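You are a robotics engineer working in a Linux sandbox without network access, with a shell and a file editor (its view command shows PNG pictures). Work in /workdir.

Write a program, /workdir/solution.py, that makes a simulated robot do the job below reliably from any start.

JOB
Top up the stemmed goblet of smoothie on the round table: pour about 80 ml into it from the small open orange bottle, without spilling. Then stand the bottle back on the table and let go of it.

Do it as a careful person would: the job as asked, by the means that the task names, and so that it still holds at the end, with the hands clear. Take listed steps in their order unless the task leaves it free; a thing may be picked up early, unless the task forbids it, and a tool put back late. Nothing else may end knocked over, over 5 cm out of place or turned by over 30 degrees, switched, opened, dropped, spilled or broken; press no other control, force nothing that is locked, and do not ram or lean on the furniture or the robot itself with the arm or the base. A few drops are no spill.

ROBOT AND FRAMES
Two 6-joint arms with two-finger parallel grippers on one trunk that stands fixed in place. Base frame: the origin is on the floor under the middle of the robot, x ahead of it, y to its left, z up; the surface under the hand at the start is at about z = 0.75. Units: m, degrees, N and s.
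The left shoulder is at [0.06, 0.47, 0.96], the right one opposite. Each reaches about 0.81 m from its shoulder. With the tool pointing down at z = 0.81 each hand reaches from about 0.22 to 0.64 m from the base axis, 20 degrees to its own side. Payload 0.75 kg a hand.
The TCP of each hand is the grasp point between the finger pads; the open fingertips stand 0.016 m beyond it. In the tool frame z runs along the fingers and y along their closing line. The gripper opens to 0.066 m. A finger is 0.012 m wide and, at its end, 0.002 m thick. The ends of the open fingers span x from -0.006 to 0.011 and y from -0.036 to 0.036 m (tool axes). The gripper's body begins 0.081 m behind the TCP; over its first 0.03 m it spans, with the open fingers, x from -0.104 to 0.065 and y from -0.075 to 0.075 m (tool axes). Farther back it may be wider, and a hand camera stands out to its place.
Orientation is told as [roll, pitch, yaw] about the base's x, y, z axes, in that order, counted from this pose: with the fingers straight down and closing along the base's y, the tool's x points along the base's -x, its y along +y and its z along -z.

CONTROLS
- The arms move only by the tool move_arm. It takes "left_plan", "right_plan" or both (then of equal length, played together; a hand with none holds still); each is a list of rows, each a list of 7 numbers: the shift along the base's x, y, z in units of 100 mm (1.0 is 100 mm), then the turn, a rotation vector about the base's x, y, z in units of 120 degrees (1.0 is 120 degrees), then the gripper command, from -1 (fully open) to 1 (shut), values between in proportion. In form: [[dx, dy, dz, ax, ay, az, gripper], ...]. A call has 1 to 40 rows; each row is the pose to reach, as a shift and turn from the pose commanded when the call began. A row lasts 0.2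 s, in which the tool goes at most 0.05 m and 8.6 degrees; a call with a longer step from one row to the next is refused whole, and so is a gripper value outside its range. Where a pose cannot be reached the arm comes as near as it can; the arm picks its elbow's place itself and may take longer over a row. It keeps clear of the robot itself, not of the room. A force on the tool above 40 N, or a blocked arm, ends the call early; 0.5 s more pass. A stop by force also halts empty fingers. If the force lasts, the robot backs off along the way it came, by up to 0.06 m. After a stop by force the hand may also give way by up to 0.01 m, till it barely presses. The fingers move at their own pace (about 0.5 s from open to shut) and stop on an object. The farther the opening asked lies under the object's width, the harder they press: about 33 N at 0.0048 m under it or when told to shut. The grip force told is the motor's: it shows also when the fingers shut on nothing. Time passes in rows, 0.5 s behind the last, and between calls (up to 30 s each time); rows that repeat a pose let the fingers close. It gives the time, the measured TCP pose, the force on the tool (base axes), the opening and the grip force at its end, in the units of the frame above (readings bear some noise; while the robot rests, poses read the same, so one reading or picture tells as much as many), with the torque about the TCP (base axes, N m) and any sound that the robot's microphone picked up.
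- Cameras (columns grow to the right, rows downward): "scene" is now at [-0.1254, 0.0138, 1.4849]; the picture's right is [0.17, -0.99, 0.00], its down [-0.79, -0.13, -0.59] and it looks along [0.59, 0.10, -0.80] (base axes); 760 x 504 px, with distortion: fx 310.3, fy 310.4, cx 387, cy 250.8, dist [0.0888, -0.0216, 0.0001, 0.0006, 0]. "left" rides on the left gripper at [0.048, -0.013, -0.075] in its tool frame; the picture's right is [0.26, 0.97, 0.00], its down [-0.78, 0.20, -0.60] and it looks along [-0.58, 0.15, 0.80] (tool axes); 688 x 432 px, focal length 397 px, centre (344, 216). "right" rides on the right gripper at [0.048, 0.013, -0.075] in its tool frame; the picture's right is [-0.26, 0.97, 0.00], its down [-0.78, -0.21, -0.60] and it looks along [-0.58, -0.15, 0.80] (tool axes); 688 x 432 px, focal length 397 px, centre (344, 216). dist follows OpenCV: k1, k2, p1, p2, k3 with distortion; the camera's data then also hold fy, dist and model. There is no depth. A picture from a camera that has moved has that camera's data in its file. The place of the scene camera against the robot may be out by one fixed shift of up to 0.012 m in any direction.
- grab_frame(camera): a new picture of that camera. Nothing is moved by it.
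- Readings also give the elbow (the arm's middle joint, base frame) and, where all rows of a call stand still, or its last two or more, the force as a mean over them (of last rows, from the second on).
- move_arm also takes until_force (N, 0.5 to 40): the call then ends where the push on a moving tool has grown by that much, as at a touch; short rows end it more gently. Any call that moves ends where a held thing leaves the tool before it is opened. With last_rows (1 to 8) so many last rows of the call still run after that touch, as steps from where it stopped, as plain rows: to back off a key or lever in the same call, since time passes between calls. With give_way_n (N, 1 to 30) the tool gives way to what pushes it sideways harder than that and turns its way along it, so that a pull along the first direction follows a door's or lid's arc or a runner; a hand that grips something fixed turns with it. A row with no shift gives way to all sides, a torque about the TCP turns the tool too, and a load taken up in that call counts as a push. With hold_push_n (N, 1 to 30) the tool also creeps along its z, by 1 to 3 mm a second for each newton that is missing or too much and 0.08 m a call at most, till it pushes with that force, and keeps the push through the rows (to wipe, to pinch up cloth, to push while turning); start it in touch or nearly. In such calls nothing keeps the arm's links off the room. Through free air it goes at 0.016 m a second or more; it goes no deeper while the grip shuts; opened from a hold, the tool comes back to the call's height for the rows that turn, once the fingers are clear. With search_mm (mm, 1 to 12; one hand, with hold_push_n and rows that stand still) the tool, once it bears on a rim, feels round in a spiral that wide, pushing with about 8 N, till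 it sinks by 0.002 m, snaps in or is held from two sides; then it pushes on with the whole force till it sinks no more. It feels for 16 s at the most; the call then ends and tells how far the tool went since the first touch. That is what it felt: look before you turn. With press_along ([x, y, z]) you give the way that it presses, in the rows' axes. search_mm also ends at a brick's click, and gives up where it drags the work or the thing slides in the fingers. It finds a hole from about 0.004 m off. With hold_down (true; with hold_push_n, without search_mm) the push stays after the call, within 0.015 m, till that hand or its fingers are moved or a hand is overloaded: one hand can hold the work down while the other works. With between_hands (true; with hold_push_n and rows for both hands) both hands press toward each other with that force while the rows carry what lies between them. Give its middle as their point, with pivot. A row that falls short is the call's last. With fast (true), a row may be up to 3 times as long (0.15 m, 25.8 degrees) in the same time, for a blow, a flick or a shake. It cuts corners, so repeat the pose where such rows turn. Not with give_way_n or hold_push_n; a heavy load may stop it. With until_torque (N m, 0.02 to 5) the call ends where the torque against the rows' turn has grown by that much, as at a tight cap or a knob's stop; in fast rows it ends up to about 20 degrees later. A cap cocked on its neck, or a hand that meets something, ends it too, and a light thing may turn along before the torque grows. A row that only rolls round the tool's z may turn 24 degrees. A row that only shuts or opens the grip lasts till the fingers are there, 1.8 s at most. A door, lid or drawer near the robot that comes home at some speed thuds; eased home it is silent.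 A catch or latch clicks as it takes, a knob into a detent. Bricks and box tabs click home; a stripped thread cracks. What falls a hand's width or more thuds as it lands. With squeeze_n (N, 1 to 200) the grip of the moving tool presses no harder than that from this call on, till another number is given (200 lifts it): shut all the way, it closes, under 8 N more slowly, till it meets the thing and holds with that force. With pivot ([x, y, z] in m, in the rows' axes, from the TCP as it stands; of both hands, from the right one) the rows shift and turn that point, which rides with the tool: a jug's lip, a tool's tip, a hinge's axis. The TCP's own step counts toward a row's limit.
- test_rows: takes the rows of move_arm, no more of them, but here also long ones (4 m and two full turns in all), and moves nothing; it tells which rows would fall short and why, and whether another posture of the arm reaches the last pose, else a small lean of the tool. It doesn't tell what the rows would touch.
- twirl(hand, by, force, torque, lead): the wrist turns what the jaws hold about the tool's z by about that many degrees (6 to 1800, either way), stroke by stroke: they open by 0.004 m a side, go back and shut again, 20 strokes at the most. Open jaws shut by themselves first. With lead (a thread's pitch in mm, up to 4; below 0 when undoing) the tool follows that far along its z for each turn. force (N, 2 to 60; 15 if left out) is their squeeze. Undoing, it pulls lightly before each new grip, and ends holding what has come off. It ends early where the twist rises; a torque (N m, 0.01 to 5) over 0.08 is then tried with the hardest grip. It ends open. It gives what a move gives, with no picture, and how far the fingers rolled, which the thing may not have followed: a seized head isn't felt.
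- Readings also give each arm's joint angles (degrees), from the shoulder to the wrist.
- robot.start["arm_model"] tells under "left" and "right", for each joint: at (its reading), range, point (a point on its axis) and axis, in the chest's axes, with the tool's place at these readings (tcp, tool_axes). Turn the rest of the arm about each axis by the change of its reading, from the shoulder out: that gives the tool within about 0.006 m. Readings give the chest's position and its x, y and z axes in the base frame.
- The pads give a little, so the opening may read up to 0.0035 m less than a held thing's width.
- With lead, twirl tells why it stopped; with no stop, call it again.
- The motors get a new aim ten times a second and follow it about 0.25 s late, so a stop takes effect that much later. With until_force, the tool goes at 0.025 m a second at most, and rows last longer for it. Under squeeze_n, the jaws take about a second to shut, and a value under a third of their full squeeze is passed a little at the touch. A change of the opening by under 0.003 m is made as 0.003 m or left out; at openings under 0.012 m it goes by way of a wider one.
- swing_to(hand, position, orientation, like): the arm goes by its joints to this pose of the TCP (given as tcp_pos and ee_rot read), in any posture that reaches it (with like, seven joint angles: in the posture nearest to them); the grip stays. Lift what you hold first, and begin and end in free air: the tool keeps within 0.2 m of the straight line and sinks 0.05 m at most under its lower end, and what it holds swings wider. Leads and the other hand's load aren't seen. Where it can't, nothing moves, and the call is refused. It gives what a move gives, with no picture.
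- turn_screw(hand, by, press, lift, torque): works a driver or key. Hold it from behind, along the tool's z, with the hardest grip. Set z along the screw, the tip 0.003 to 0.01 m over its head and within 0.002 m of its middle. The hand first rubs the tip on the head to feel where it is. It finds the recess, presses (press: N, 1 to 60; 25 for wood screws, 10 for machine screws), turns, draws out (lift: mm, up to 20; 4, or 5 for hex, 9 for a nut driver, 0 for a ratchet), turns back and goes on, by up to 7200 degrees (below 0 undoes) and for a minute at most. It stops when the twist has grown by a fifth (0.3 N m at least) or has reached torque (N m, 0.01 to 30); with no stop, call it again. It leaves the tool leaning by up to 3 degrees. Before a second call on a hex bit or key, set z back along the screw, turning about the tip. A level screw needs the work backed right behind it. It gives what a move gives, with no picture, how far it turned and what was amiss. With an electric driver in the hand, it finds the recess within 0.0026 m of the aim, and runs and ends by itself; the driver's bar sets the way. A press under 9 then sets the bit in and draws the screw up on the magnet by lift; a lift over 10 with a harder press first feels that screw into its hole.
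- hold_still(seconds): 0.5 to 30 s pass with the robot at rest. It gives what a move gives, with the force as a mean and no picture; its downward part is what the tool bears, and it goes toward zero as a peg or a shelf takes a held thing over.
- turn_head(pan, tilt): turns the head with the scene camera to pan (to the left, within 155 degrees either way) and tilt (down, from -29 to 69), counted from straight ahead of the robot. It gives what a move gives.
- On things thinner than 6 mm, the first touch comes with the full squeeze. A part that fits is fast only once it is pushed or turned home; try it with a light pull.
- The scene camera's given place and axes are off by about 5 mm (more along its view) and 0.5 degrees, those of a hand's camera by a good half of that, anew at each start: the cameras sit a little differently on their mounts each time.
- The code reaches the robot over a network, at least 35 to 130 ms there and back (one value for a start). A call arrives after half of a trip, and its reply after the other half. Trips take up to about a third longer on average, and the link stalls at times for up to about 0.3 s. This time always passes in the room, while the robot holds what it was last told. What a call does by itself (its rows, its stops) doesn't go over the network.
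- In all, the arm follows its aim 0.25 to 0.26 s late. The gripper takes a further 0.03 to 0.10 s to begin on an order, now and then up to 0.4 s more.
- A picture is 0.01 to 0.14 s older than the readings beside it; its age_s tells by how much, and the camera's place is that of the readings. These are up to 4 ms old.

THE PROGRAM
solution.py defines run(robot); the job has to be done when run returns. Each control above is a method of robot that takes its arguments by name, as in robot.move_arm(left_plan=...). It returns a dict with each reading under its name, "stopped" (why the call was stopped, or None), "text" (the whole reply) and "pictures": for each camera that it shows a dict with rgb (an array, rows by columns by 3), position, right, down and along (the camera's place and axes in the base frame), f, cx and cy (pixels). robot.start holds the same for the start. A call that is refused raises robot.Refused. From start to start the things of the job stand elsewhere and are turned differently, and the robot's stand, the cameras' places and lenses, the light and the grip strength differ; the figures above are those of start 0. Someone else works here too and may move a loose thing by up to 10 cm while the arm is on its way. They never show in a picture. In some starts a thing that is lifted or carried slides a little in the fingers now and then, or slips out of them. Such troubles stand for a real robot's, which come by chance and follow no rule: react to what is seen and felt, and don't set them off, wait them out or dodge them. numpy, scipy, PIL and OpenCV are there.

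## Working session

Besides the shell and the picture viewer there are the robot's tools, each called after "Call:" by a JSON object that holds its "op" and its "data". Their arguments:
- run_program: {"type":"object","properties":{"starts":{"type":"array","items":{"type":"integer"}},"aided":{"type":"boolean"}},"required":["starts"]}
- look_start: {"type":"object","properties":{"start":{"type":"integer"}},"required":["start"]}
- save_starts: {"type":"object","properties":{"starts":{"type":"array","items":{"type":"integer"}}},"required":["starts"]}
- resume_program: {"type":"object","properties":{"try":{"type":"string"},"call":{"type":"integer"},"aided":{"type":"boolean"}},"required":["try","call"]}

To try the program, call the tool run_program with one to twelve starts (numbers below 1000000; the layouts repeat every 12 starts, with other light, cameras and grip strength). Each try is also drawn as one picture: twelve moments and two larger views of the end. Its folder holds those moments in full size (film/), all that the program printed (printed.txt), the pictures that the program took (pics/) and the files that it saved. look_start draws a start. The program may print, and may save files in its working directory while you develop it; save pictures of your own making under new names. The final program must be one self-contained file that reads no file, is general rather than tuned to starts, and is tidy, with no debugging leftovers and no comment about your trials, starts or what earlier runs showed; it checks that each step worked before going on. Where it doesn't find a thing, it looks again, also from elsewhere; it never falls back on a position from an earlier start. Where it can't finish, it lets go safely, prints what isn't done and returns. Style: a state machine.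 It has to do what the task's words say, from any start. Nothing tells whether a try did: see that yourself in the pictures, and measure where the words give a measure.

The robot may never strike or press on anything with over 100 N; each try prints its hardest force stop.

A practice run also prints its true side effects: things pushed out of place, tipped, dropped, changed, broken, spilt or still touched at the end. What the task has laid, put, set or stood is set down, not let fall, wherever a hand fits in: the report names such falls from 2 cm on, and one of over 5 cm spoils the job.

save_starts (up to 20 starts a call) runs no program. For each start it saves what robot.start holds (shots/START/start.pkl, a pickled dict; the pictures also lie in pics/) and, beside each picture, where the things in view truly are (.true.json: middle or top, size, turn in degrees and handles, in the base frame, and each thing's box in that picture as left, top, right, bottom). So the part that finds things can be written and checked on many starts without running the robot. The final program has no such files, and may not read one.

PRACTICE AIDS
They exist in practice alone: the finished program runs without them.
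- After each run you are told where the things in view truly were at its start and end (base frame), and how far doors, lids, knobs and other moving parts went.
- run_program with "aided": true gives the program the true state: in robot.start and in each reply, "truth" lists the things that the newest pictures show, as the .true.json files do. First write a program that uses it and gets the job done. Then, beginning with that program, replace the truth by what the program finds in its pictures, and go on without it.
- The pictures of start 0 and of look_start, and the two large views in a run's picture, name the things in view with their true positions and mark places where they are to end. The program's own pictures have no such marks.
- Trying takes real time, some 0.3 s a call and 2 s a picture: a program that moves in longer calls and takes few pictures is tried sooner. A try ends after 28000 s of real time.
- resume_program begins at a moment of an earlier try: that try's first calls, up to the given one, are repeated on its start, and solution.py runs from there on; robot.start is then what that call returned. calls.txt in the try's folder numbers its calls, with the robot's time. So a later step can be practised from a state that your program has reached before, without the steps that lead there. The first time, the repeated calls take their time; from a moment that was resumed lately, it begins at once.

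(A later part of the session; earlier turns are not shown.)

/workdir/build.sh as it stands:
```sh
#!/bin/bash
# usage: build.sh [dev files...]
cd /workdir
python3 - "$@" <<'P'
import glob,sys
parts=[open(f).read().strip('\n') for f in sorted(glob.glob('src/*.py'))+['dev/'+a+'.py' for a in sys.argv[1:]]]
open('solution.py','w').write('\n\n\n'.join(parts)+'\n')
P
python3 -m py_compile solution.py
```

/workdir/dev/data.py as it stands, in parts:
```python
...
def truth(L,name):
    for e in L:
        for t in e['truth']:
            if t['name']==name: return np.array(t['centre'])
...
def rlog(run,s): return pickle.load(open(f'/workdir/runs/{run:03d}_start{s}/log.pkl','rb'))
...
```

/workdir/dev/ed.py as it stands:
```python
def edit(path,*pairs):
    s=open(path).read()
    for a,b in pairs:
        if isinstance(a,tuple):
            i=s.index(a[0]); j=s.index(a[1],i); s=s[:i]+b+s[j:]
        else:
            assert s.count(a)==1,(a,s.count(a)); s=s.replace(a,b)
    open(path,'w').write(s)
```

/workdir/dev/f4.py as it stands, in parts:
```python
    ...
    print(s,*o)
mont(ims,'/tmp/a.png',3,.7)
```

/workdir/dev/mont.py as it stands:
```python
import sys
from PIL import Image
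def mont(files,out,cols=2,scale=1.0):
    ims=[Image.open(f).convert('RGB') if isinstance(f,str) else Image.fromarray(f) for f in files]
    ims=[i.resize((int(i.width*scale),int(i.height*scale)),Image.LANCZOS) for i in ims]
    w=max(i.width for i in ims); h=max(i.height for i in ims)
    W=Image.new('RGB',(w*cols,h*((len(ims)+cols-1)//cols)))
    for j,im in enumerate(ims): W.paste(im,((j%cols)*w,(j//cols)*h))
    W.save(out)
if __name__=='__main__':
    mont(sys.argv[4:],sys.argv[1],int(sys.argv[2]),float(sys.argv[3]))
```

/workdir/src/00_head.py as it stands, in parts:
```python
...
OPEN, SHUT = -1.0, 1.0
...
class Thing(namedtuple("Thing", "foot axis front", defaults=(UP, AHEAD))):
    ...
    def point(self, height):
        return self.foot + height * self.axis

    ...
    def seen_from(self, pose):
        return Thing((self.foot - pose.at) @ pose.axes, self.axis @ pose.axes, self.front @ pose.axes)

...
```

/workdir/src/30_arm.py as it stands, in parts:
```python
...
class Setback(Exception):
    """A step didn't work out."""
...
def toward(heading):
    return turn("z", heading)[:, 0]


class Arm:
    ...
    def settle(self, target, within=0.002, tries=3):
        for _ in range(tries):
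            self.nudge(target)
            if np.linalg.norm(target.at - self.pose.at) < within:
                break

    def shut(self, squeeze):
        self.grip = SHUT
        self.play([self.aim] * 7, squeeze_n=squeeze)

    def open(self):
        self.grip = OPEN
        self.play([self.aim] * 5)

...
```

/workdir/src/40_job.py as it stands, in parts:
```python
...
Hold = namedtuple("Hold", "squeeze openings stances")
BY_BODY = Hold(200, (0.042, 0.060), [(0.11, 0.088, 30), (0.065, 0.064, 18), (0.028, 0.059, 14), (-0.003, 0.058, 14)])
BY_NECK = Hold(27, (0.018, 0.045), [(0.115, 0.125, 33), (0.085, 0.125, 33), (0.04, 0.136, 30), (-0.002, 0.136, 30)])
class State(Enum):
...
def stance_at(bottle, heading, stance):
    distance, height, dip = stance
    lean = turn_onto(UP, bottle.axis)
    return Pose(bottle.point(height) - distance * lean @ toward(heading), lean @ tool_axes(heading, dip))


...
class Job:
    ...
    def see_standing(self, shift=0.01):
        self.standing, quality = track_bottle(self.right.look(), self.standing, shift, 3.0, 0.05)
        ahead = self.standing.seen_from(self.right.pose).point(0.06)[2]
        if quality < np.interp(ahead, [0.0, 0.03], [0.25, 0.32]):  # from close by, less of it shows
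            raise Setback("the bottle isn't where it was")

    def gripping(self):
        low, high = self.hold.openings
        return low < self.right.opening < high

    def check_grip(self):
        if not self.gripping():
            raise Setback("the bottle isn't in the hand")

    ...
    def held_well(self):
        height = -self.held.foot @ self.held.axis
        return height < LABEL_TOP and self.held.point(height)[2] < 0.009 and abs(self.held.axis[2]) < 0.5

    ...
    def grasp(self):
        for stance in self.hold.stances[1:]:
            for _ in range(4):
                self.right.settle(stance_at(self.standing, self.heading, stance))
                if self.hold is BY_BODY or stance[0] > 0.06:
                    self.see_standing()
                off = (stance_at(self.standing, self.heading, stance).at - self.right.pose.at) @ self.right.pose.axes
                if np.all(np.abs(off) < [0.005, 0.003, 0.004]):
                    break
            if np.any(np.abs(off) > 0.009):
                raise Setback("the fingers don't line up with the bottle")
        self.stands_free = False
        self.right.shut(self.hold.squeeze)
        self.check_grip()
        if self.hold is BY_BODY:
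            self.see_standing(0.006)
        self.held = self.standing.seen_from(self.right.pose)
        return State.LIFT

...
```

View /workdir/runs/029_start32/film.png

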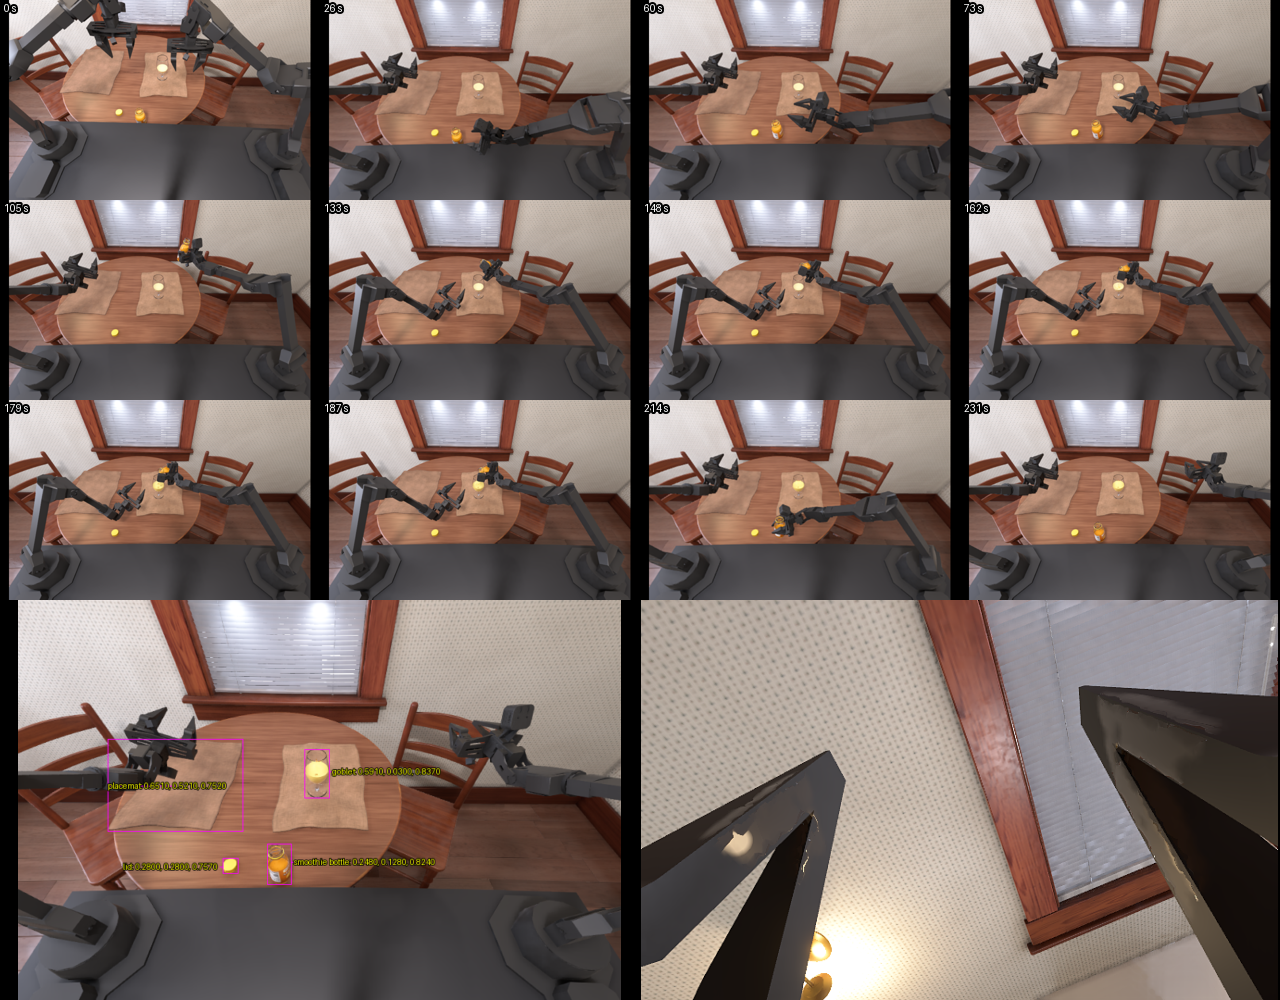

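```bash
cd /workdir/dev && grep -v " lip" ../runs/029_start32/trace.txt | tail -22 | cut -c1-130; python3 - <<'E'
import pickle,numpy as np
for s in range(24,36):
    C=pickle.load(open(f'../runs/029_start{s}/calls.pkl','rb')); o=[]; last=None
    for tag,name,kw,r in C:
        if r['right_finger_force']>3 and tag!=last: o.append(f"{tag[:4]} {r['right_opening']*1000:.1f}/{r['right_finger_force']:.0f}"); last=tag
    print(s,*o,'min',min(r['right_opening'] for t,n,k,r in C if r['right_opening']>.035))
C=pickle.load(open(f'../runs/029_start32/calls.pkl','rb'))
for tag,name,kw,r in C[-22:]: print(tag,r['right_tcp_pos'],r['right_opening'],r['right_finger_force'],r['right_force'])
E
```

```text
 held [  3.8  -1.7 -11. ] [  1.4 -23.6] [0.35] 0.0436 
 held [  3.8  -1.7 -11. ] [  1.4 -23.6] [0.35] 0.0436 
 held [  3.8  -1.7 -11. ] [  1.4 -23.6] [0.35] 0.0436 
 held [  3.8  -1.7 -11. ] [  1.4 -23.6] [0.36] 0.0436 
 held [  3.8  -1.7 -11. ] [  1.4 -23.6] [0.36] 0.0436 
 held [  3.8  -1.7 -11. ] [  1.4 -23.6] [0.36] 0.0436 
 held [  3.8  -1.7 -11. ] [  1.4 -23.6] [0.36] 0.0436 
 held [  3.8  -1.7 -11. ] [  1.4 -23.6] [0.36] 0.0436 
 held [  3.8  -1.7 -11. ] [  1.4 -23.6] [0.37] 0.0436 
== measure 186.0
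 q [0.46] 106.9
== bring_back 192.5
 held [  3.8  -1.7 -11. ] [  1.4 -23.6] [0.34] 0.0434 
== set_down 210.4
 held [  3.8  -1.7 -11. ] [  1.4 -23.6] [] 0.0409 
== recover 213.6
== let_go 213.6
 stand [240.7 154.1 865.5] [-1.2  3.9] tool [-9.7  3.5 -4. ] [0.27] 
== back_off 216.1
== withdraw 221.4
== survey 229.4
 q [] [251. 124. 750.] [588.  27. 752.] [277. 273. 750.]
24 gras 48.8/33 lift 48.8/33 carr 47.4/28 watc 47.4/28 line 47.4/28 pour 47.4/28 meas 47.4/28 brin 47.0/27 set_ 46.2/32 let_ 46.2/31 min 0.0462
25 gras 47.3/29 lift 44.2/31 carr 44.2/31 reco 44.2/32 brin 44.2/32 set_ 44.2/31 let_ 44.2/32 gras 45.5/32 lift 45.5/32 carr 45.5/32 watc 45.5/32 line 45.5/32 pour 44.5/28 meas 44.2/28 brin 44.0/28 set_ 44.0/28 let_ 44.0/27 min 0.044
26 gras 48.0/31 lift 48.0/31 carr 48.0/31 watc 48.0/30 line 48.0/31 pour 48.0/31 meas 47.6/30 brin 47.6/30 set_ 47.6/30 let_ 48.0/30 min 0.0476
27 gras 47.5/29 lift 47.5/29 carr 47.5/29 watc 47.5/28 line 47.5/29 pour 47.5/29 meas 47.3/29 brin 47.3/28 set_ 47.3/28 let_ 47.3/29 min 0.0473
28 gras 48.7/33 lift 48.7/33 carr 47.4/29 watc 47.1/28 line 47.1/27 pour 47.1/28 meas 47.1/27 brin 47.1/27 set_ 46.8/27 let_ 47.1/28 min 0.0468
29 gras 47.3/33 lift 47.3/33 carr 47.3/33 watc 47.3/33 line 47.3/33 pour 47.3/33 meas 47.3/32 brin 47.3/32 set_ 47.3/32 let_ 47.3/33 min 0.0473
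30 gras 47.6/20 lift 47.6/21 carr 47.6/21 watc 47.6/21 line 47.6/21 pour 47.6/21 meas 47.6/20 brin 47.6/21 set_ 47.6/20 let_ 47.6/21 min 0.0476
31 gras 48.1/31 lift 48.1/31 carr 48.1/32 watc 48.1/31 line 47.8/31 pour 47.8/32 meas 47.8/31 brin 47.8/30 set_ 47.8/31 let_ 47.6/30 min 0.0476
32 gras 29.9/25 lift 29.9/25 set_ 29.9/25 let_ 29.7/25 gras 47.9/31 lift 47.7/31 carr 47.5/30 watc 45.2/30 line 45.2/31 pour 43.6/31 meas 43.6/31 brin 43.6/32 set_ 40.9/29 let_ 40.7/29 min 0.0407
33 gras 47.3/32 lift 47.3/32 carr 47.3/32 watc 47.3/32 line 47.3/33 pour 47.3/33 meas 47.1/32 brin 47.1/32 set_ 47.1/32 let_ 47.1/32 min 0.0471
34 gras 47.2/31 lift 47.2/31 carr 47.2/31 watc 46.0/27 line 46.0/27 pour 46.0/28 meas 46.0/26 brin 46.0/26 set_ 46.0/27 let_ 46.0/27 min 0.046
35 gras 49.4/27 lift 49.4/27 carr 49.4/27 watc 49.4/27 line 49.4/27 pour 49.4/27 meas 49.3/27 brin 49.3/27 set_ 49.3/27 let_ 49.3/27 min 0.0493
pour [0.6478, -0.0151, 0.9574] 0.0436 31.8 [21.1, 18.8, -10.3]
pour [0.6483, -0.0171, 0.9559] 0.0436 32.0 [-0.2, 1.5, -9.4]
pour [0.6479, -0.0154, 0.9592] 0.0436 31.2 [6.9, 7.0, -8.4]
pour [0.6486, -0.0167, 0.9597] 0.0436 31.8 [-4.2, -2.7, -8.1]
measure [0.6599, -0.0143, 0.9823] 0.0436 31.3 [-19.3, -15.6, 4.2]
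measure [0.6601, -0.0142, 0.9827] 0.0436 31.4 [-16.7, -14.0, 3.9]
bring_back [0.6948, -0.0627, 0.9866] 0.0436 31.5 [8.4, 6.9, -9.6]
bring_back [0.6714, -0.0802, 1.0266] 0.0434 31.0 [24.0, 16.8, -4.6]
bring_back [0.6713, -0.0804, 1.0267] 0.0434 31.0 [22.1, 15.3, -4.5]
bring_back [0.6711, -0.0808, 1.0272] 0.0434 30.7 [17.1, 12.3, -4.7]
bring_back [0.339, 0.1255, 1.0338] 0.0427 28.4 [10.3, 19.8, -5.1]
bring_back [0.2699, 0.1421, 1.0349] 0.0427 28.5 [6.9, 18.9, -4.6]
set_down [0.2433, 0.1526, 0.8528] 0.0409 29.3 [-8.9, -17.9, 5.0]
let_go [0.2435, 0.1529, 0.8535] 0.0407 29.0 [-8.3, -15.1, 2.2]
let_go [0.2442, 0.154, 0.855] 0.0657 0.1 [-2.1, -4.9, 1.0]
back_off [0.2462, 0.1291, 0.8681] 0.0657 0.1 [8.6, 17.8, -9.6]
back_off [0.2547, 0.0908, 0.8804] 0.0657 0.0 [7.6, 15.5, -8.3]
back_off [0.2594, 0.0506, 0.9077] 0.0657 0.1 [9.5, 14.1, -6.4]
withdraw [0.2648, 0.0531, 1.0495] 0.0657 0.0 [8.0, 15.7, -2.7]
withdraw [0.5033, -0.3276, 1.0872] 0.0657 0.2 [14.3, 4.2, -2.5]
withdraw [0.5039, -0.3463, 1.0883] 0.0657 0.1 [15.2, 4.3, -2.2]
survey [0.5037, -0.3465, 1.088] 0.0657 0.1 [14.8, 3.5, -4.4]
```

```bash
cd /workdir/dev && python3 - <<'E'
from data import *
L=rlog(29,32); ims=[]
R=[e for e in L if e['cam']=='right']
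pick=[[e for e in R if e['tag']==t][-1] for t in ('grasp','lift','carry','line_up','bring_back','let_go')]
for e in pick:
    im=e['pic']['rgb'].copy(); cv2.putText(im,e['tag']+str(e['r']['right_tcp_pos'])+str(e['r']['right_opening']),(3,20),0,.7,(0,255,0),2); ims.append(im)
mont(ims,'/tmp/a.png',3,.75)
C=pickle.load(open(f'../runs/029_start32/calls.pkl','rb'))
for tag,name,kw,r in C[-11:-7]: print(tag,r['right_ee_rot'],r['text'][:60],[k for k in r if 'sound' in k])
print([(r['right_tcp_pos'],r['right_ee_rot']) for t,n,k,r in C if t=='grasp'][-1])
E
```

```text
bring_back [0.8, -84.7, 70.4] clock: 210.4
left_tcp_pos: [0.5332, 0.3785, 1.0853]
left_ee_ []
set_down [0.3, -63.7, 101.1] clock: 213.6
left_tcp_pos: [0.5329, 0.3788, 1.0853]
left_ee_ []
let_go [0.9, -63.4, 100.6] clock: 214.3
left_tcp_pos: [0.5329, 0.3788, 1.0853]
left_ee_ []
let_go [1.1, -63.8, 100.2] clock: 216.1
left_tcp_pos: [0.5327, 0.3789, 1.0854]
left_ee_ []
([0.2515, 0.1483, 0.8042], [-6.6, -73.4, 107.8])
```

View /tmp/a.png

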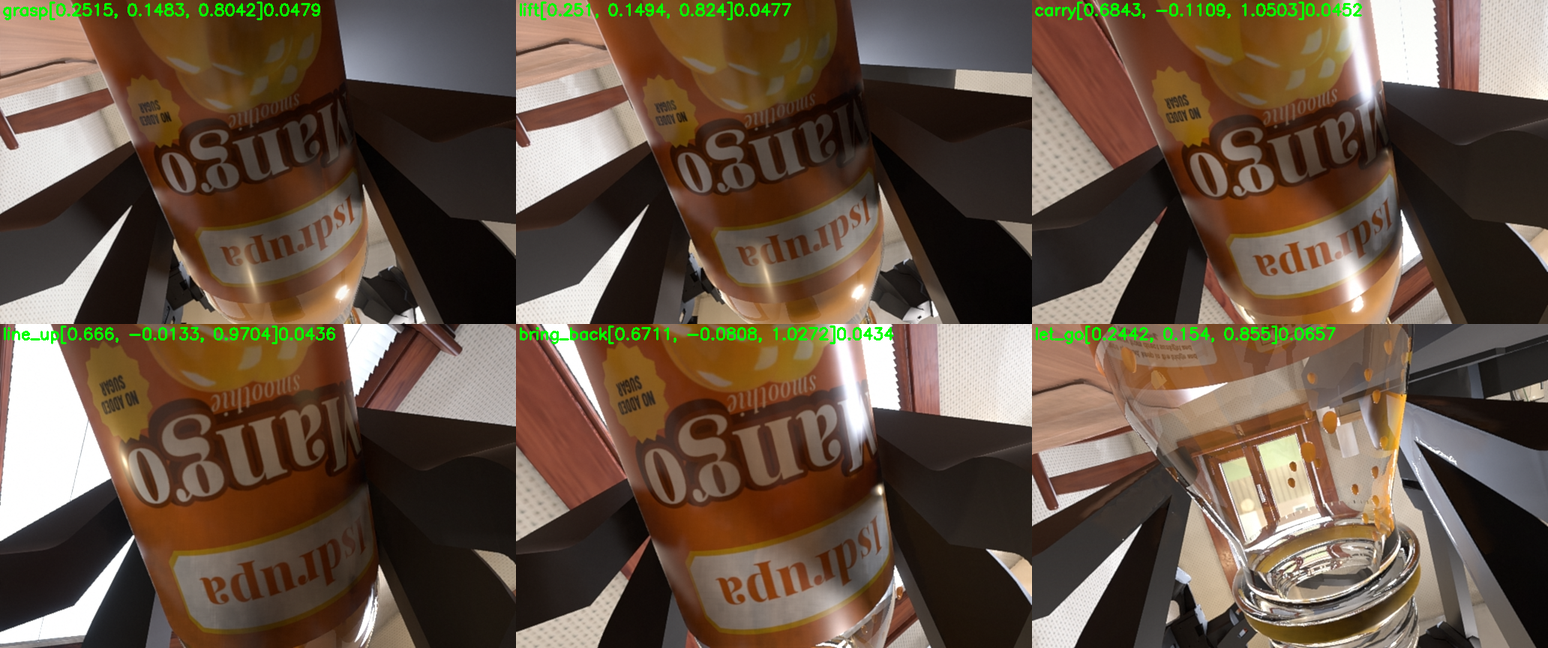

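```bash
cd /workdir/dev && cat > h4.py <<'E'
import re,glob,sys,numpy as np
for f in sorted(sum((glob.glob(f'../runs/{int(r):03d}_start*/trace.txt') for r in sys.argv[1:]),[])):
    o=[]; last=None; st=''
    for l in open(f):
        if l.startswith('=='): st=l.split()[1][:3]
        m=re.match(r' held \[(.*?)\] \[(.*?)\] \[(.*?)\] ([\d.]+)',l)
        if m and m[3]:
            p=np.array(m[1].split(),float); a=np.array(m[2].split(),float); op=float(m[4])*1000
            if last is None or np.any(p!=last[0]) or abs(op-last[1])>.7: o.append('%s x%.0f z%.0f a%.0f o%.1f'%(st,p[0],p[2],a[1],op)); last=(p,op)
    print(f.split('/')[2].replace('_start','/'),' | '.join(o))
E
python3 h4.py 24 29
```

```text
024/12 lif x-3 z-2 a-15 o49.6 | car x0 z-7 a-19 o48.0 | lin x4 z-7 a-18 o48.0 | lin x5 z-8 a-20 o48.0 | bri x8 z-10 a-24 o46.8 | set x12 z-10 a-24 o46.8
024/13 lif x-6 z-3 a-14 o46.8 | lin x-5 z-2 a-16 o46.8 | pou x-7 z-1 a-15 o46.8 | pou x-5 z-2 a-17 o46.8 | bri x-7 z-3 a-12 o46.8
024/14 lif x1 z-1 a-13 o49.7 | bri x-5 z-0 a-14 o49.7 | set x1 z-1 a-13 o49.7
024/15 lif x-2 z-2 a-14 o49.3 | car x-2 z-2 a-14 o48.5 | lin x2 z-5 a-14 o48.5 | lin x8 z-8 a-18 o47.8 | bri x0 z-8 a-19 o47.5 | set x6 z-8 a-18 o47.5
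024/16 lif x-2 z-1 a-14 o48.9 | bri x-8 z-2 a-14 o48.9 | set x-2 z-1 a-14 o48.9
024/17 lif x-2 z-2 a-14 o49.0 | bri x-7 z-1 a-13 o48.9
024/18 lif x-3 z-2 a-13 o48.8 | bri x-9 z-1 a-13 o48.4 | set x-3 z-1 a-13 o48.4
024/19 lif x-3 z-2 a-14 o49.0 | pou x-3 z-2 a-14 o48.0 | pou x-1 z-5 a-15 o48.0
024/20 lif x-6 z-2 a-16 o45.0 | pou x-5 z-2 a-17 o44.6
024/21 lif x-2 z-1 a-14 o50.8 | car x0 z-1 a-18 o50.8 | lin x-2 z1 a-16 o50.8 | pou x1 z-0 a-17 o50.8 | bri x-1 z-3 a-21 o49.3 | set x4 z-3 a-21 o49.3
024/22 lif x1 z-2 a-13 o48.6 | lin x1 z-2 a-13 o47.6 | set x6 z-5 a-11 o47.6
024/8 lif x-1 z0 a-15 o45.8 | car x-0 z-4 a-18 o45.0 | lin x1 z-4 a-15 o45.0 | pou x2 z-5 a-14 o45.0 | pou x1 z-4 a-14 o45.0 | pou x-3 z-2 a-18 o45.0 | pou x1 z-4 a-14 o44.7 | set x7 z-4 a-14 o44.7
029/24 lif x-3 z-1 a-14 o48.8 | car x2 z-5 a-21 o47.4 | pou x5 z-6 a-17 o47.4 | pou x6 z-6 a-19 o47.4 | bri x3 z-7 a-21 o47.0 | set x8 z-8 a-21 o46.2
029/25 lif x22 z7 a-24 o44.2 | car x18 z8 a-30 o44.2 | lif x-4 z2 a-15 o45.5 | lin x-2 z-2 a-14 o44.5 | set x8 z-2 a-12 o44.0
029/26 lif x-3 z1 a-14 o48.0 | car x7 z2 a-11 o48.0 | bri x-2 z3 a-14 o47.6 | set x18 z2 a-11 o47.6
029/27 lif x-4 z-2 a-14 o47.5 | bri x-10 z-3 a-15 o47.3 | set x-4 z-2 a-14 o47.3
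029/28 lif x1 z-4 a-14 o48.7 | car x12 z-6 a-12 o47.1 | pou x12 z-7 a-14 o47.1 | bri x6 z-7 a-12 o47.1 | set x13 z-6 a-12 o46.8
029/29 lif x-3 z-2 a-14 o47.3 | pou x-3 z-2 a-17 o47.3 | pou x-0 z-3 a-12 o47.3 | bri x-8 z-1 a-13 o47.3
029/30 lif x10 z-8 a-13 o47.6 | pou x9 z-7 a-11 o47.6 | bri x7 z-9 a-13 o47.6 | set x11 z-9 a-13 o47.6
029/31 lif x-3 z-1 a-14 o48.1 | lin x1 z-4 a-15 o47.8 | pou x-2 z-1 a-14 o47.8 | bri x-7 z-1 a-14 o47.8 | set x-3 z-1 a-14 o47.8
029/32 lif x-2 z-2 a-16 o47.7 | car x-5 z-4 a-20 o45.2 | lin x2 z-7 a-21 o45.2 | lin x4 z-11 a-24 o43.6
029/33 lif x-4 z2 a-14 o47.3 | lin x4 z-4 a-14 o47.3 | lin x1 z-2 a-13 o47.3 | pou x3 z-3 a-15 o47.3 | bri x-9 z2 a-16 o47.1
029/34 lif x-2 z-0 a-13 o47.2 | car x8 z-3 a-12 o46.0 | pou x14 z0 a-13 o46.0 | pou x15 z0 a-10 o46.0 | pou x15 z0 a-13 o46.0 | pou x14 z-1 a-16 o46.0 | bri x17 z-4 a-11 o46.0
029/35 lif x-2 z-3 a-14 o49.4
```

```bash
cd /workdir/dev && cat h3.py | head -20; python3 h3.py 14 15 2>&1 | cut -c1-260 | head -30; grep -n "stand\|held" ../runs/014_start10/trace.txt ../runs/014_start10/printed.txt | cut -c1-170 | head -12
```

```text
from data import *
import glob,re
for run in map(int,sys.argv[1:]):
  for d in sorted(glob.glob(f'/workdir/runs/{run:03d}_start*'),key=lambda d:int(d.split('start')[1])):
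    s=int(d.split('start')[1])
    try: L=rlog(run,s)
    except Exception: continue
    o=[]
    for e in L:
        if 'track_held' in e['notes']:
            b=Thing(*e['notes']['track_held'][0]); o.append([*(b.point(.058)[[0,2]]*1000),np.degrees(b.axis[2]),e['r']['right_opening']*1000,e['r']['right_finger_force'],e['notes']['track_held'][1]*100])
    o=np.array(o)
    if len(o): print(run,s,'first',o[0],'last',o[-1],'min q %.0f'%o[:,-1].min())
15 3 first [ -2.1  -0.7 -13.6  49.6  22.7  37.4] last [ 12.1  -7.4 -24.1  46.4  20.8  35.2] min q 35
15 5 first [ -1.4  -6.  -13.6  47.6  29.   30.1] last [13.9 -6.1 -9.8 47.2 27.  32.1] min q 29
15 9 first [ -3.   -0.5 -13.7  49.6  33.   39.9] last [ -2.7  -3.2 -14.   48.   31.3  39.3] min q 38
../runs/014_start10/trace.txt:7: stand [389.1  14.4 817.3] [-1.5 -0.1] tool [-15.3   0.3  60.7] [0.51] ([0.406, 0.0, 0.824], 0)
../runs/014_start10/trace.txt:8: stand [389.3  12.9 816.3] [-2.  -0.4] tool [-5.4 -1.1 26.7] [0.46] ([0.406, 0.0, 0.824], 0)
../runs/014_start10/trace.txt:9: stand [390.1  11.6 816.1] [-2.  -0.3] tool [ 1.3 -1.9 -4.1] [0.4] ([0.406, 0.0, 0.824], 0)
../runs/014_start10/trace.txt:10: stand [392.2  14.7 818.4] [-1.9 -0.3] tool [-1.8 -1.  -2. ] [0.36] ([0.406, 0.001, 0.824], 0)
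../runs/014_start10/trace.txt:12: held [-2.2 -1.  -1.8] [ -0.1 -14.3] [0.36] 0.0476 ([0.406, 0.001, 0.858], 1)
../runs/014_start10/printed.txt:1:!! carry move_arm stopped in row 8 (right hand): the held thing left the tool; the commanded pose is now the measured one []
../runs/014_start10/printed.txt:2:CARRY: the right arm didn't get there: stopped in row 8 (right hand): the held thing left the tool; the commanded pose is now the measur
../runs/014_start10/printed.txt:5:Not done: the bottle wasn't seen standing free on the table.
```

```bash
cd /workdir/dev && cat > depth.py <<'E'
# ---- development only: opening against depth
def _lift(j):
    R=j.right; R.open(); j.see_standing()
    for d in (-0.014,-0.010,-0.006,-0.003,0,0.003,0.006,0.009,0.012,0.015):
        for _ in range(2):
            R.settle(stance_at(j.standing,j.heading,(d,0.058,14)),within=.001); j.see_standing()
        a=j.standing.seen_from(R.pose).point(.058); t0=np.array(j.robot.truth['smoothie bottle']['centre'])
        R.shut(200); j.see_standing(); b=j.standing.seen_from(R.pose).point(.058); t1=np.array(j.robot.truth['smoothie bottle']['centre'])
        print('%.1f > %.1f o%.1f f%.0f m%.0f'%(a[2]*1000,b[2]*1000,R.opening*1000,j.robot.last['right_finger_force'],(t1-t0)@toward(j.heading)*1000),end=' | ')
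        R.open(); j.see_standing()
    return State.END
Job.lift=_lift; Job.report=lambda j:None
E
cd .. && ./build.sh spy trace depth
```

```text
(no output)
```

Call:
{"op": "run_program", "data": {"starts": [10,14], "aided": true}}

```text
start 10: the program ran to its end; ended at 160 s after 131 calls; force stops 0; side effects: none; picture: runs/030_start10/film.png
truly, at the start (base frame, m): smoothie bottle middle [0.406, 0.0, 0.824], turned -131.0 degrees; goblet middle [0.569, 0.04, 0.838], turned -142.0 degrees; lid middle [0.38, 0.28, 0.757], turned -90.0 degrees
truly, at the end (base frame, m): smoothie bottle middle [0.413, -0.004, 0.824], turned -132.0 degrees; goblet middle [0.569, 0.04, 0.838], turned -142.0 degrees; lid middle [0.38, 0.28, 0.757], turned -90.0 degrees; placemat middle [0.742, 0.015, 0.752], its own corners [[0.499, 0.167, 0.752], [0.506, -0.138, 0.752], [0.969, -0.135, 0.753], [0.961, 0.181, 0.752]], 100% lying open; placemat middle [0.751, 0.521, 0.752], its own corners [[0.515, 0.689, 0.753], [0.509, 0.373, 0.755], [0.972, 0.362, 0.756], [0.978, 0.677, 0.751]], 100% lying open
-13.7 > -10.8 o45.1 f32 m0 | -8.9 > -7.5 o45.4 f33 m0 | -5.9 > -4.0 o45.9 f32 m1 | -2.9 > -0.4 o46.5 f33 m0 | -0.3 > 3.5 o47.3 f32 m-1 | 3.3 > 4.9 o47.9 f32 m1 | 7.5 > 11.3 o49.6 f33 m-0 | 9.4 > 13.9 o49.8 f32 m-1 | 11.6 > 15.5 o50.1 f32 m1 | 16.4 > 21.2 o50.1 f33 m-0 |

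start 14: the program ran to its end; ended at 169 s after 140 calls; force stops 0; side effects: none; picture: runs/030_start14/film.png
truly, at the start (base frame, m): smoothie bottle middle [0.312, -0.076, 0.824], turned -94.0 degrees; goblet middle [0.526, -0.167, 0.837], turned 176.0 degrees
truly, at the end (base frame, m): smoothie bottle middle [0.316, -0.076, 0.824], turned -93.0 degrees; goblet middle [0.526, -0.167, 0.837], turned 176.0 degrees; lid middle [0.28, 0.18, 0.757], turned -90.0 degrees; placemat middle [0.645, -0.086, 0.752], its own corners [[0.401, 0.072, 0.752], [0.41, -0.244, 0.752], [0.873, -0.235, 0.753], [0.864, 0.081, 0.752]], 100% lying open; placemat middle [0.651, 0.42, 0.752], its own corners [[0.415, 0.589, 0.753], [0.409, 0.273, 0.755], [0.872, 0.261, 0.756], [0.878, 0.577, 0.751]], 100% lying open
-13.9 > -13.4 o46.8 f22 m0 | -10.1 > -9.6 o47.9 f22 m-0 | -4.8 > -3.4 o48.2 f22 m-1 | -2.8 > -2.3 o50.0 f22 m0 | 0.8 > 3.4 o51.1 f21 m-0 | 2.6 > 4.0 o51.1 f21 m1 | 6.6 > 9.2 o51.1 f22 m-1 | 8.8 > 10.7 o51.5 f21 m1 | 12.0 > 12.8 o51.5 f22 m0 | 14.7 > 16.6 o51.1 f21 m0 |
```

```bash
cd /workdir/dev && python3 - <<'E'
from ed import edit
edit('../src/40_job.py',("(0.028, 0.059, 14), (-0.003, 0.058, 14)","(0.03, 0.059, 14), (0.003, 0.058, 14)"),
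("""        low, high = self.hold.openings
        return low < self.right.opening < high
""","""        return self.right.grip == SHUT and self.right.opening > 0.015
"""),
("""        self.right.shut(self.hold.squeeze)
        self.check_grip()
""","""        self.right.shut(self.hold.squeeze)
        if not self.hold.openings[0] < self.right.opening < self.hold.openings[1]:
            raise Setback("the fingers didn't close on the bottle")
"""),("(0.042, 0.060)","(0.04, 0.06)"),
("self.held.point(height)[2] < 0.009","self.held.point(height)[2] < 0.015"))
E
cd .. && ./build.sh spy trace
```

```text
(no output)
```

Call:
{"op": "run_program", "data": {"starts": [10,12,15,24,32,25,3,28], "aided": true}}

```text
start 10: the program ran to its end; ended at 185 s after 172 calls; force stops 0; side effects: none; picture: runs/031_start10/film.png
truly, at the start (base frame, m): smoothie bottle middle [0.406, 0.0, 0.824], turned -131.0 degrees; goblet middle [0.569, 0.04, 0.838], turned -142.0 degrees; lid middle [0.38, 0.28, 0.757], turned -90.0 degrees
truly, at the end (base frame, m): smoothie bottle middle [0.41, 0.005, 0.824], turned -131.0 degrees; goblet middle [0.569, 0.04, 0.838], turned -142.0 degrees; lid middle [0.38, 0.28, 0.757], turned -90.0 degrees; placemat middle [0.751, 0.521, 0.752], its own corners [[0.515, 0.689, 0.753], [0.509, 0.373, 0.755], [0.972, 0.362, 0.756], [0.978, 0.677, 0.751]], 100% lying open
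Poured about 83 ml.

start 12: the program ran to its end; ended at 180 s after 161 calls; force stops 0; side effects: none; picture: runs/031_start12/film.png
truly, at the start (base frame, m): smoothie bottle middle [0.277, 0.074, 0.824], turned 114.0 degrees; goblet middle [0.457, -0.046, 0.838], turned 37.0 degrees; lid middle [0.28, 0.28, 0.757], turned -90.0 degrees
truly, at the end (base frame, m): smoothie bottle middle [0.278, 0.077, 0.824], turned 108.0 degrees; goblet middle [0.457, -0.046, 0.838], turned 37.0 degrees; placemat middle [0.651, 0.52, 0.752], its own corners [[0.415, 0.689, 0.753], [0.409, 0.373, 0.755], [0.872, 0.361, 0.756], [0.878, 0.677, 0.751]], 100% lying open; lid middle [0.28, 0.28, 0.757], turned -90.0 degrees
Poured about 82 ml.

start 15: the program ran to its end; ended at 189 s after 172 calls; force stops 0; side effects: none; picture: runs/031_start15/film.png
truly, at the start (base frame, m): smoothie bottle middle [0.351, -0.075, 0.824], turned 43.0 degrees; goblet middle [0.654, -0.142, 0.837], turned 84.0 degrees; lid middle [0.28, 0.18, 0.757], turned -90.0 degrees
truly, at the end (base frame, m): smoothie bottle middle [0.347, -0.074, 0.824], turned 36.0 degrees; goblet middle [0.654, -0.142, 0.837], turned 84.0 degrees; placemat middle [0.651, 0.421, 0.752], its own corners [[0.415, 0.589, 0.753], [0.409, 0.273, 0.755], [0.872, 0.262, 0.756], [0.878, 0.577, 0.751]], 100% lying open; lid middle [0.28, 0.18, 0.757], turned -90.0 degrees
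Poured about 82 ml.

start 24: the program ran to its end; ended at 180 s after 155 calls; force stops 0; side effects: none; picture: runs/031_start24/film.png
truly, at the start (base frame, m): smoothie bottle middle [0.277, 0.074, 0.824], turned 114.0 degrees; goblet middle [0.457, -0.046, 0.838], turned 37.0 degrees; lid middle [0.28, 0.28, 0.757], turned -90.0 degrees
truly, at the end (base frame, m): smoothie bottle middle [0.279, 0.079, 0.824], turned 112.0 degrees; goblet middle [0.457, -0.046, 0.838], turned 37.0 degrees; placemat middle [0.651, 0.52, 0.752], its own corners [[0.415, 0.689, 0.753], [0.409, 0.373, 0.755], [0.872, 0.361, 0.756], [0.878, 0.677, 0.751]], 100% lying open; lid middle [0.28, 0.28, 0.757], turned -90.0 degrees
Poured about 82 ml.

start 32: the program ran to its end; ended at 235 s after 198 calls; force stops 0; side effects: none; picture: runs/031_start32/film.png
truly, at the start (base frame, m): smoothie bottle middle [0.217, 0.135, 0.824], turned -8.0 degrees; goblet middle [0.591, 0.029, 0.837], turned -74.0 degrees; lid middle [0.28, 0.28, 0.757], turned -90.0 degrees
truly, at the end (base frame, m): smoothie bottle middle [0.257, 0.139, 0.824], turned -8.0 degrees; goblet middle [0.591, 0.029, 0.837], turned -74.0 degrees; placemat middle [0.651, 0.521, 0.752], its own corners [[0.415, 0.689, 0.753], [0.409, 0.373, 0.755], [0.872, 0.362, 0.756], [0.878, 0.677, 0.751]], 100% lying open; lid middle [0.28, 0.28, 0.757], turned -90.0 degrees
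Poured about 78 ml.

start 25: the program ran to its end; ended at 146 s after 99 calls; force stops 0; side effects: goblet right tipped; bottle mango broken; spilled 61 ml or g; spilled 6 ml, which were soaked up; goblet right was pushed out of place; something was spilt; picture: runs/031_start25/film.png
truly, at the start (base frame, m): smoothie bottle middle [0.346, 0.039, 0.824], turned 55.0 degrees; goblet middle [0.655, -0.119, 0.837], turned 84.0 degrees; lid middle [0.38, 0.23, 0.757], turned -90.0 degrees
truly, at the end (base frame, m): smoothie bottle middle [0.453, -0.021, 0.824], turned 24.0 degrees; goblet middle [0.713, -0.204, 0.791], turned 46.0 degrees; lid middle [0.38, 0.23, 0.757], turned -90.0 degrees; placemat middle [0.751, 0.47, 0.752], its own corners [[0.515, 0.639, 0.753], [0.509, 0.323, 0.755], [0.972, 0.311, 0.756], [0.978, 0.627, 0.751]], 100% lying open
!! carry move_arm stopped in row 6 (right hand): the held thing left the tool; the commanded pose is now the measured one []
CARRY: the right arm didn't get there: stopped in row 6 (right hand): the held thing left the tool; the commanded pose is now the measured one
!! recover move_arm None [('heard', 'crack')]
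WATCH: the goblet isn't seen
WATCH: the goblet isn't seen
WATCH: the goblet isn't seen
WATCH: the goblet isn't seen
WATCH: the goblet isn't seen
!! bring_back move_arm stopped in row 20 (right hand): the held thing left the tool; the commanded pose is now the measured one [('heard', 'thud')]
BRING_BACK: the right arm didn't get there: stopped in row 20 (right hand): the held thing left the tool; the commanded pose is now the measured one
The bottle has slipped out of the hand.
SURVEY: the bottle and the goblet aren't both seen standing
Poured about 0 ml.
Not done: the goblet should have got 80 ml.
Not done: the bottle wasn't seen standing free on the table.

start 3: the program ran to its end; ended at 168 s after 115 calls; force stops 3, the hardest at 40 N; side effects: none; picture: runs/031_start3/film.png
truly, at the start (base frame, m): smoothie bottle middle [0.351, -0.075, 0.824], turned 43.0 degrees; goblet middle [0.654, -0.142, 0.837], turned 84.0 degrees; lid middle [0.28, 0.18, 0.757], turned -90.0 degrees
truly, at the end (base frame, m): smoothie bottle middle [0.321, -0.101, 0.824], turned 51.0 degrees; goblet middle [0.654, -0.142, 0.837], turned 84.0 degrees; placemat middle [0.651, 0.42, 0.752], its own corners [[0.415, 0.589, 0.753], [0.409, 0.273, 0.755], [0.872, 0.261, 0.756], [0.878, 0.577, 0.751]], 100% lying open; lid middle [0.28, 0.18, 0.757], turned -90.0 degrees
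CARRY: the bottle has slid too far in the fingers
LIFT: the bottle has slid too far in the fingers
!! set_down move_arm stopped in row 1 (right hand): the force on the tool passed its limit at 40 N (the readings are from after the stop); the commanded pose is now the measured one []
SET_DOWN: the right arm didn't get there: stopped in row 1 (right hand): the force on the tool passed its limit at 40 N (the readings are from after the stop); the commanded pose is now the measured one
!! set_down move_arm stopped in row 1 (right hand): the force on the tool passed its limit at 40 N (the readings are from after the stop); the commanded pose is now the measured one []
SET_DOWN: the right arm didn't get there: stopped in row 1 (right hand): the force on the tool passed its limit at 40 N (the readings are from after the stop); the commanded pose is now the measured one
!! set_down move_arm stopped in row 1 (right hand): the force on the tool passed its limit at 40 N (the readings are from after the stop); the commanded pose is now the measured one []
SET_DOWN: the right arm didn't get there: stopped in row 1 (right hand): the force on the tool passed its limit at 40 N (the readings are from after the stop); the commanded pose is now the measured one
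LET_GO: the bottle isn't where it was
Poured about 0 ml.
Not done: the goblet should have got 80 ml.

start 28: the program ran to its end; ended at 188 s after 165 calls; force stops 0; side effects: none; picture: runs/031_start28/film.png
truly, at the start (base frame, m): smoothie bottle middle [0.345, 0.03, 0.824], turned -98.0 degrees; goblet middle [0.687, -0.172, 0.837], turned -106.0 degrees; lid middle [0.33, 0.18, 0.757], turned -90.0 degrees
truly, at the end (base frame, m): smoothie bottle middle [0.35, 0.035, 0.824], turned -94.0 degrees; goblet middle [0.687, -0.172, 0.837], turned -106.0 degrees; placemat middle [0.701, 0.421, 0.752], its own corners [[0.465, 0.589, 0.753], [0.459, 0.273, 0.755], [0.922, 0.262, 0.756], [0.928, 0.577, 0.751]], 100% lying open; lid middle [0.33, 0.18, 0.757], turned -90.0 degrees
Poured about 81 ml.
```

```bash
cd /workdir/dev && python3 h4.py 31 | cut -c1-330; cat > c4.py <<'E'
import pickle,sys,numpy as np
C=pickle.load(open(f'../runs/{int(sys.argv[1]):03d}_start{sys.argv[2]}/calls.pkl','rb'))
for tag,name,kw,r in C:
    if float(sys.argv[3])<=r['clock']<=float(sys.argv[4]) and name!='turn_head':
        t=[(t['centre'],t.get('tilt')) for t in r.get('truth') or [] if 'bottle' in t['name']]
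        print(r['clock'],tag,len(kw.get('right_plan',[])),np.round(np.array(r['right_tcp_pos'])*1000).astype(int),round(r['right_ee_rot'][1]),r['right_opening'],round(r['right_finger_force']),np.round(r['right_force']).astype(int),*t,(r['stopped'] or '')[:50],r.get('heard',''))
E
python3 c4.py 31 25 30 60; echo; python3 c4.py 31 3 28 50;echo; python3 c4.py 31 3 108 150
```

```text
031/10 lif x-3 z4 a-14 o49.0
031/12 lif x-4 z4 a-14 o51.2 | car x11 z5 a-20 o51.1 | lin x15 z6 a-21 o51.0 | pou x17 z6 a-20 o51.0 | bri x12 z6 a-22 o50.8 | set x21 z7 a-24 o50.8
031/15 lif x-1 z3 a-14 o50.5 | car x5 z1 a-13 o49.8 | pou x7 z2 a-10 o49.5 | pou x8 z1 a-14 o49.5 | bri x2 z1 a-13 o49.5 | set x22 z2 a-10 o49.5
031/24 lif x-3 z6 a-13 o50.3 | car x0 z5 a-16 o50.3 | pou x-1 z7 a-13 o50.3 | pou x0 z5 a-16 o50.3 | pou x0 z6 a-14 o50.3 | pou x0 z5 a-16 o50.3 | pou x1 z6 a-14 o50.3 | bri x-3 z5 a-16 o50.0 | set x6 z6 a-17 o50.0
031/25 lif x-9 z6 a-14 o48.8 | car x-9 z6 a-14 o20.3
031/28 lif x-3 z5 a-14 o50.5 | car x0 z3 a-16 o50.2 | bri x-6 z3 a-16 o50.2 | set x9 z6 a-18 o50.2
031/3 lif x22 z11 a-17 o50.8 | car x24 z7 a-18 o49.6 | lif x24 z14 a-17 o52.0 | set x24 z14 a-17 o32.8 | set x24 z14 a-17 o32.0
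031/32 lif x-4 z6 a-14 o49.5 | car x-4 z-1 a-19 o46.4 | pou x-4 z-1 a-16 o45.7 | set x-0 z-5 a-15 o44.8
31.7 grasp 4 [335  44 798] -72 0.066 0 [ -6 -10   7] ([0.346, 0.039, 0.824], 0)  
34.7 grasp 7 [335  45 798] -72 0.0488 29 [-4 -8  4] ([0.344, 0.04, 0.824], 0)  
37.1 lift 4 [335  45 822] -71 0.0488 29 [  6   8 -15] ([0.344, 0.04, 0.848], 0)  
40.4 carry 10 [337  50 942] -78 0.0215 33 [0 2 0] ([0.342, 0.035, 0.872], 22) stopped in row 6 (right hand): the held thing left 
42.4 recover 7 [ 340   53 1047] -86 0.0205 33 [  1   0 -12] ([0.347, 0.036, 0.972], 21)  crack
43.2 carry 1 [ 340   54 1048] -86 0.0203 33 [  1   2 -11] ([0.347, 0.036, 0.973], 21)  
47.9 carry 20 [ 640 -161 1076] -88 0.0203 33 [-16  -8   1] ([0.639, -0.182, 1.0], 24)  
50.5 carry 10 [ 714 -275 1067] -88 0.0203 33 [-19  -5  -2] ([0.707, -0.297, 0.991], 23)  
59.0 recover 1 [ 715 -275 1067] -88 0.0203 32 [-11  -3   0] ([0.708, -0.298, 0.991], 22)  
59.8 carry 1 [ 715 -276 1067] -88 0.0203 33 [-10  -2   0] ([0.708, -0.298, 0.991], 22)  

28.2 grasp 2 [ 318 -125  824] -71 0.066 0 [  6   8 -14] ([0.351, -0.075, 0.824], 0)  
30.4 grasp 4 [332 -99 812] -75 0.066 0 [-4 -6 11] ([0.351, -0.075, 0.824], 0)  
31.4 grasp 2 [333 -96 818] -76 0.066 0 [-3 -4 -9] ([0.351, -0.075, 0.824], 0)  
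33.7 grasp 4 [344 -71 813] -75 0.066 0 [-6 -8  9] ([0.351, -0.075, 0.824], 0)  
36.9 grasp 7 [343 -70 812] -75 0.0512 22 [-3 -5  5] ([0.35, -0.074, 0.824], 0)  
40.0 lift 4 [343 -69 840] -75 0.0508 22 [  6   6 -13] ([0.349, -0.073, 0.825], 2)  
43.7 carry 10 [ 346  -65 1041] -85 0.0496 20 [  2   0 -16] ([0.349, -0.068, 1.024], 14)  
48.3 carry 20 [ 622 -196 1054] -86 0.0496 21 [-16  -9  -3] ([0.624, -0.2, 1.039], 15)  

108.6 grasp 4 [ 324 -102  817] -75 0.0656 0 [-5 -7 10] ([0.342, -0.078, 0.824], 0)  
110.8 grasp 4 [332 -75 814] -76 0.0656 0 [-7 -8  8] ([0.342, -0.078, 0.824], 0)  
113.9 grasp 7 [333 -74 814] -76 0.0516 22 [-5 -6  7] ([0.34, -0.077, 0.824], 0)  
116.6 lift 4 [334 -73 842] -76 0.052 24 [  8   8 -12] ([0.341, -0.075, 0.825], 3)  
119.5 set_down 3 [326 -74 886] -71 0.0328 23 [ 9  7 -6] ([0.333, -0.075, 0.824], 1)  
121.6 set_down 3 [328 -69 885] -74 0.0328 24 [-9 -7 17] ([0.334, -0.072, 0.825], 3)  
122.8 set_down 3 [331 -70 885] -74 0.0332 23 [-10  -8  27] ([0.336, -0.073, 0.825], 4)  
124.0 set_down 3 [332 -70 884] -74 0.0332 23 [-11  -9  34] ([0.336, -0.073, 0.825], 4)  
125.0 set_down 1 [332 -70 883] -74 0.0328 23 [-2 -1  1] ([0.336, -0.074, 0.825], 3) stopped in row 1 (right hand): the force on the to 
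126.0 set_down 2 [329 -73 890] -72 0.0328 23 [  9   9 -15] ([0.333, -0.078, 0.832], 3)  
128.4 set_down 3 [326 -72 884] -73 0.0324 23 [-3 -3 16] ([0.331, -0.078, 0.825], 5)  
129.4 set_down 2 [328 -69 883] -74 0.0324 23 [-11  -7  24] ([0.332, -0.076, 0.826], 6)  
130.4 set_down 2 [329 -70 883] -74 0.0324 23 [-6  0 26] ([0.332, -0.077, 0.825], 6)  
131.2 set_down 1 [329 -70 883] -74 0.0324 23 [-10  -3  38] ([0.333, -0.077, 0.825], 6)  
132.1 set_down 1 [330 -70 883] -75 0.0328 23 [-3 -1  1] ([0.333, -0.077, 0.826], 6) stopped in row 1 (right hand): the force on the to 
133.1 set_down 2 [328 -73 890] -71 0.0324 23 [ 10   9 -15] ([0.331, -0.081, 0.833], 7)  
135.6 set_down 3 [329 -72 884] -73 0.0324 23 [-3 -3 16] ([0.332, -0.081, 0.826], 8)  
136.7 set_down 2 [330 -72 883] -74 0.032 22 [-8 -9 25] ([0.332, -0.081, 0.826], 8)  
137.7 set_down 2 [329 -70 883] -74 0.032 23 [-10 -10  29] ([0.332, -0.08, 0.826], 9)  
138.5 set_down 1 [330 -69 883] -74 0.0324 23 [-10  -9  38] ([0.332, -0.079, 0.826], 10)  
139.4 set_down 1 [330 -68 883] -75 0.0324 23 [-2  0 -4] ([0.333, -0.079, 0.826], 10) stopped in row 1 (right hand): the force on the to 
140.4 set_down 2 [327 -73 891] -71 0.032 23 [  7   9 -15] ([0.329, -0.086, 0.834], 11)  
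142.8 set_down 3 [328 -73 883] -74 0.032 23 [-4 -2 16] ([0.33, -0.086, 0.826], 12)  
143.8 set_down 2 [330 -69 883] -74 0.032 23 [-9 -6 23] ([0.332, -0.084, 0.827], 14)  
144.8 set_down 2 [330 -69 883] -74 0.032 23 [-3  4 25] ([0.331, -0.084, 0.826], 14)  
145.6 set_down 1 [330 -69 883] -74 0.032 24 [-8 -1 35] ([0.331, -0.084, 0.826], 14)  
146.3 set_down 1 [330 -68 882] -75 0.032 23 [-6 -1 39] ([0.332, -0.084, 0.826], 14)  
147.7 set_down 1 [330 -68 883] -75 0.032 24 [-2 -1  8] ([0.332, -0.083, 0.827], 15)  
148.4 set_down 1 [329 -67 883] -76 0.032 23 [-5 -4 13] ([0.332, -0.083, 0.827], 15)  
149.2 set_down 1 [330 -66 883] -77 0.0316 22 [-6 -6 17] ([0.332, -0.082, 0.827], 15)  
```

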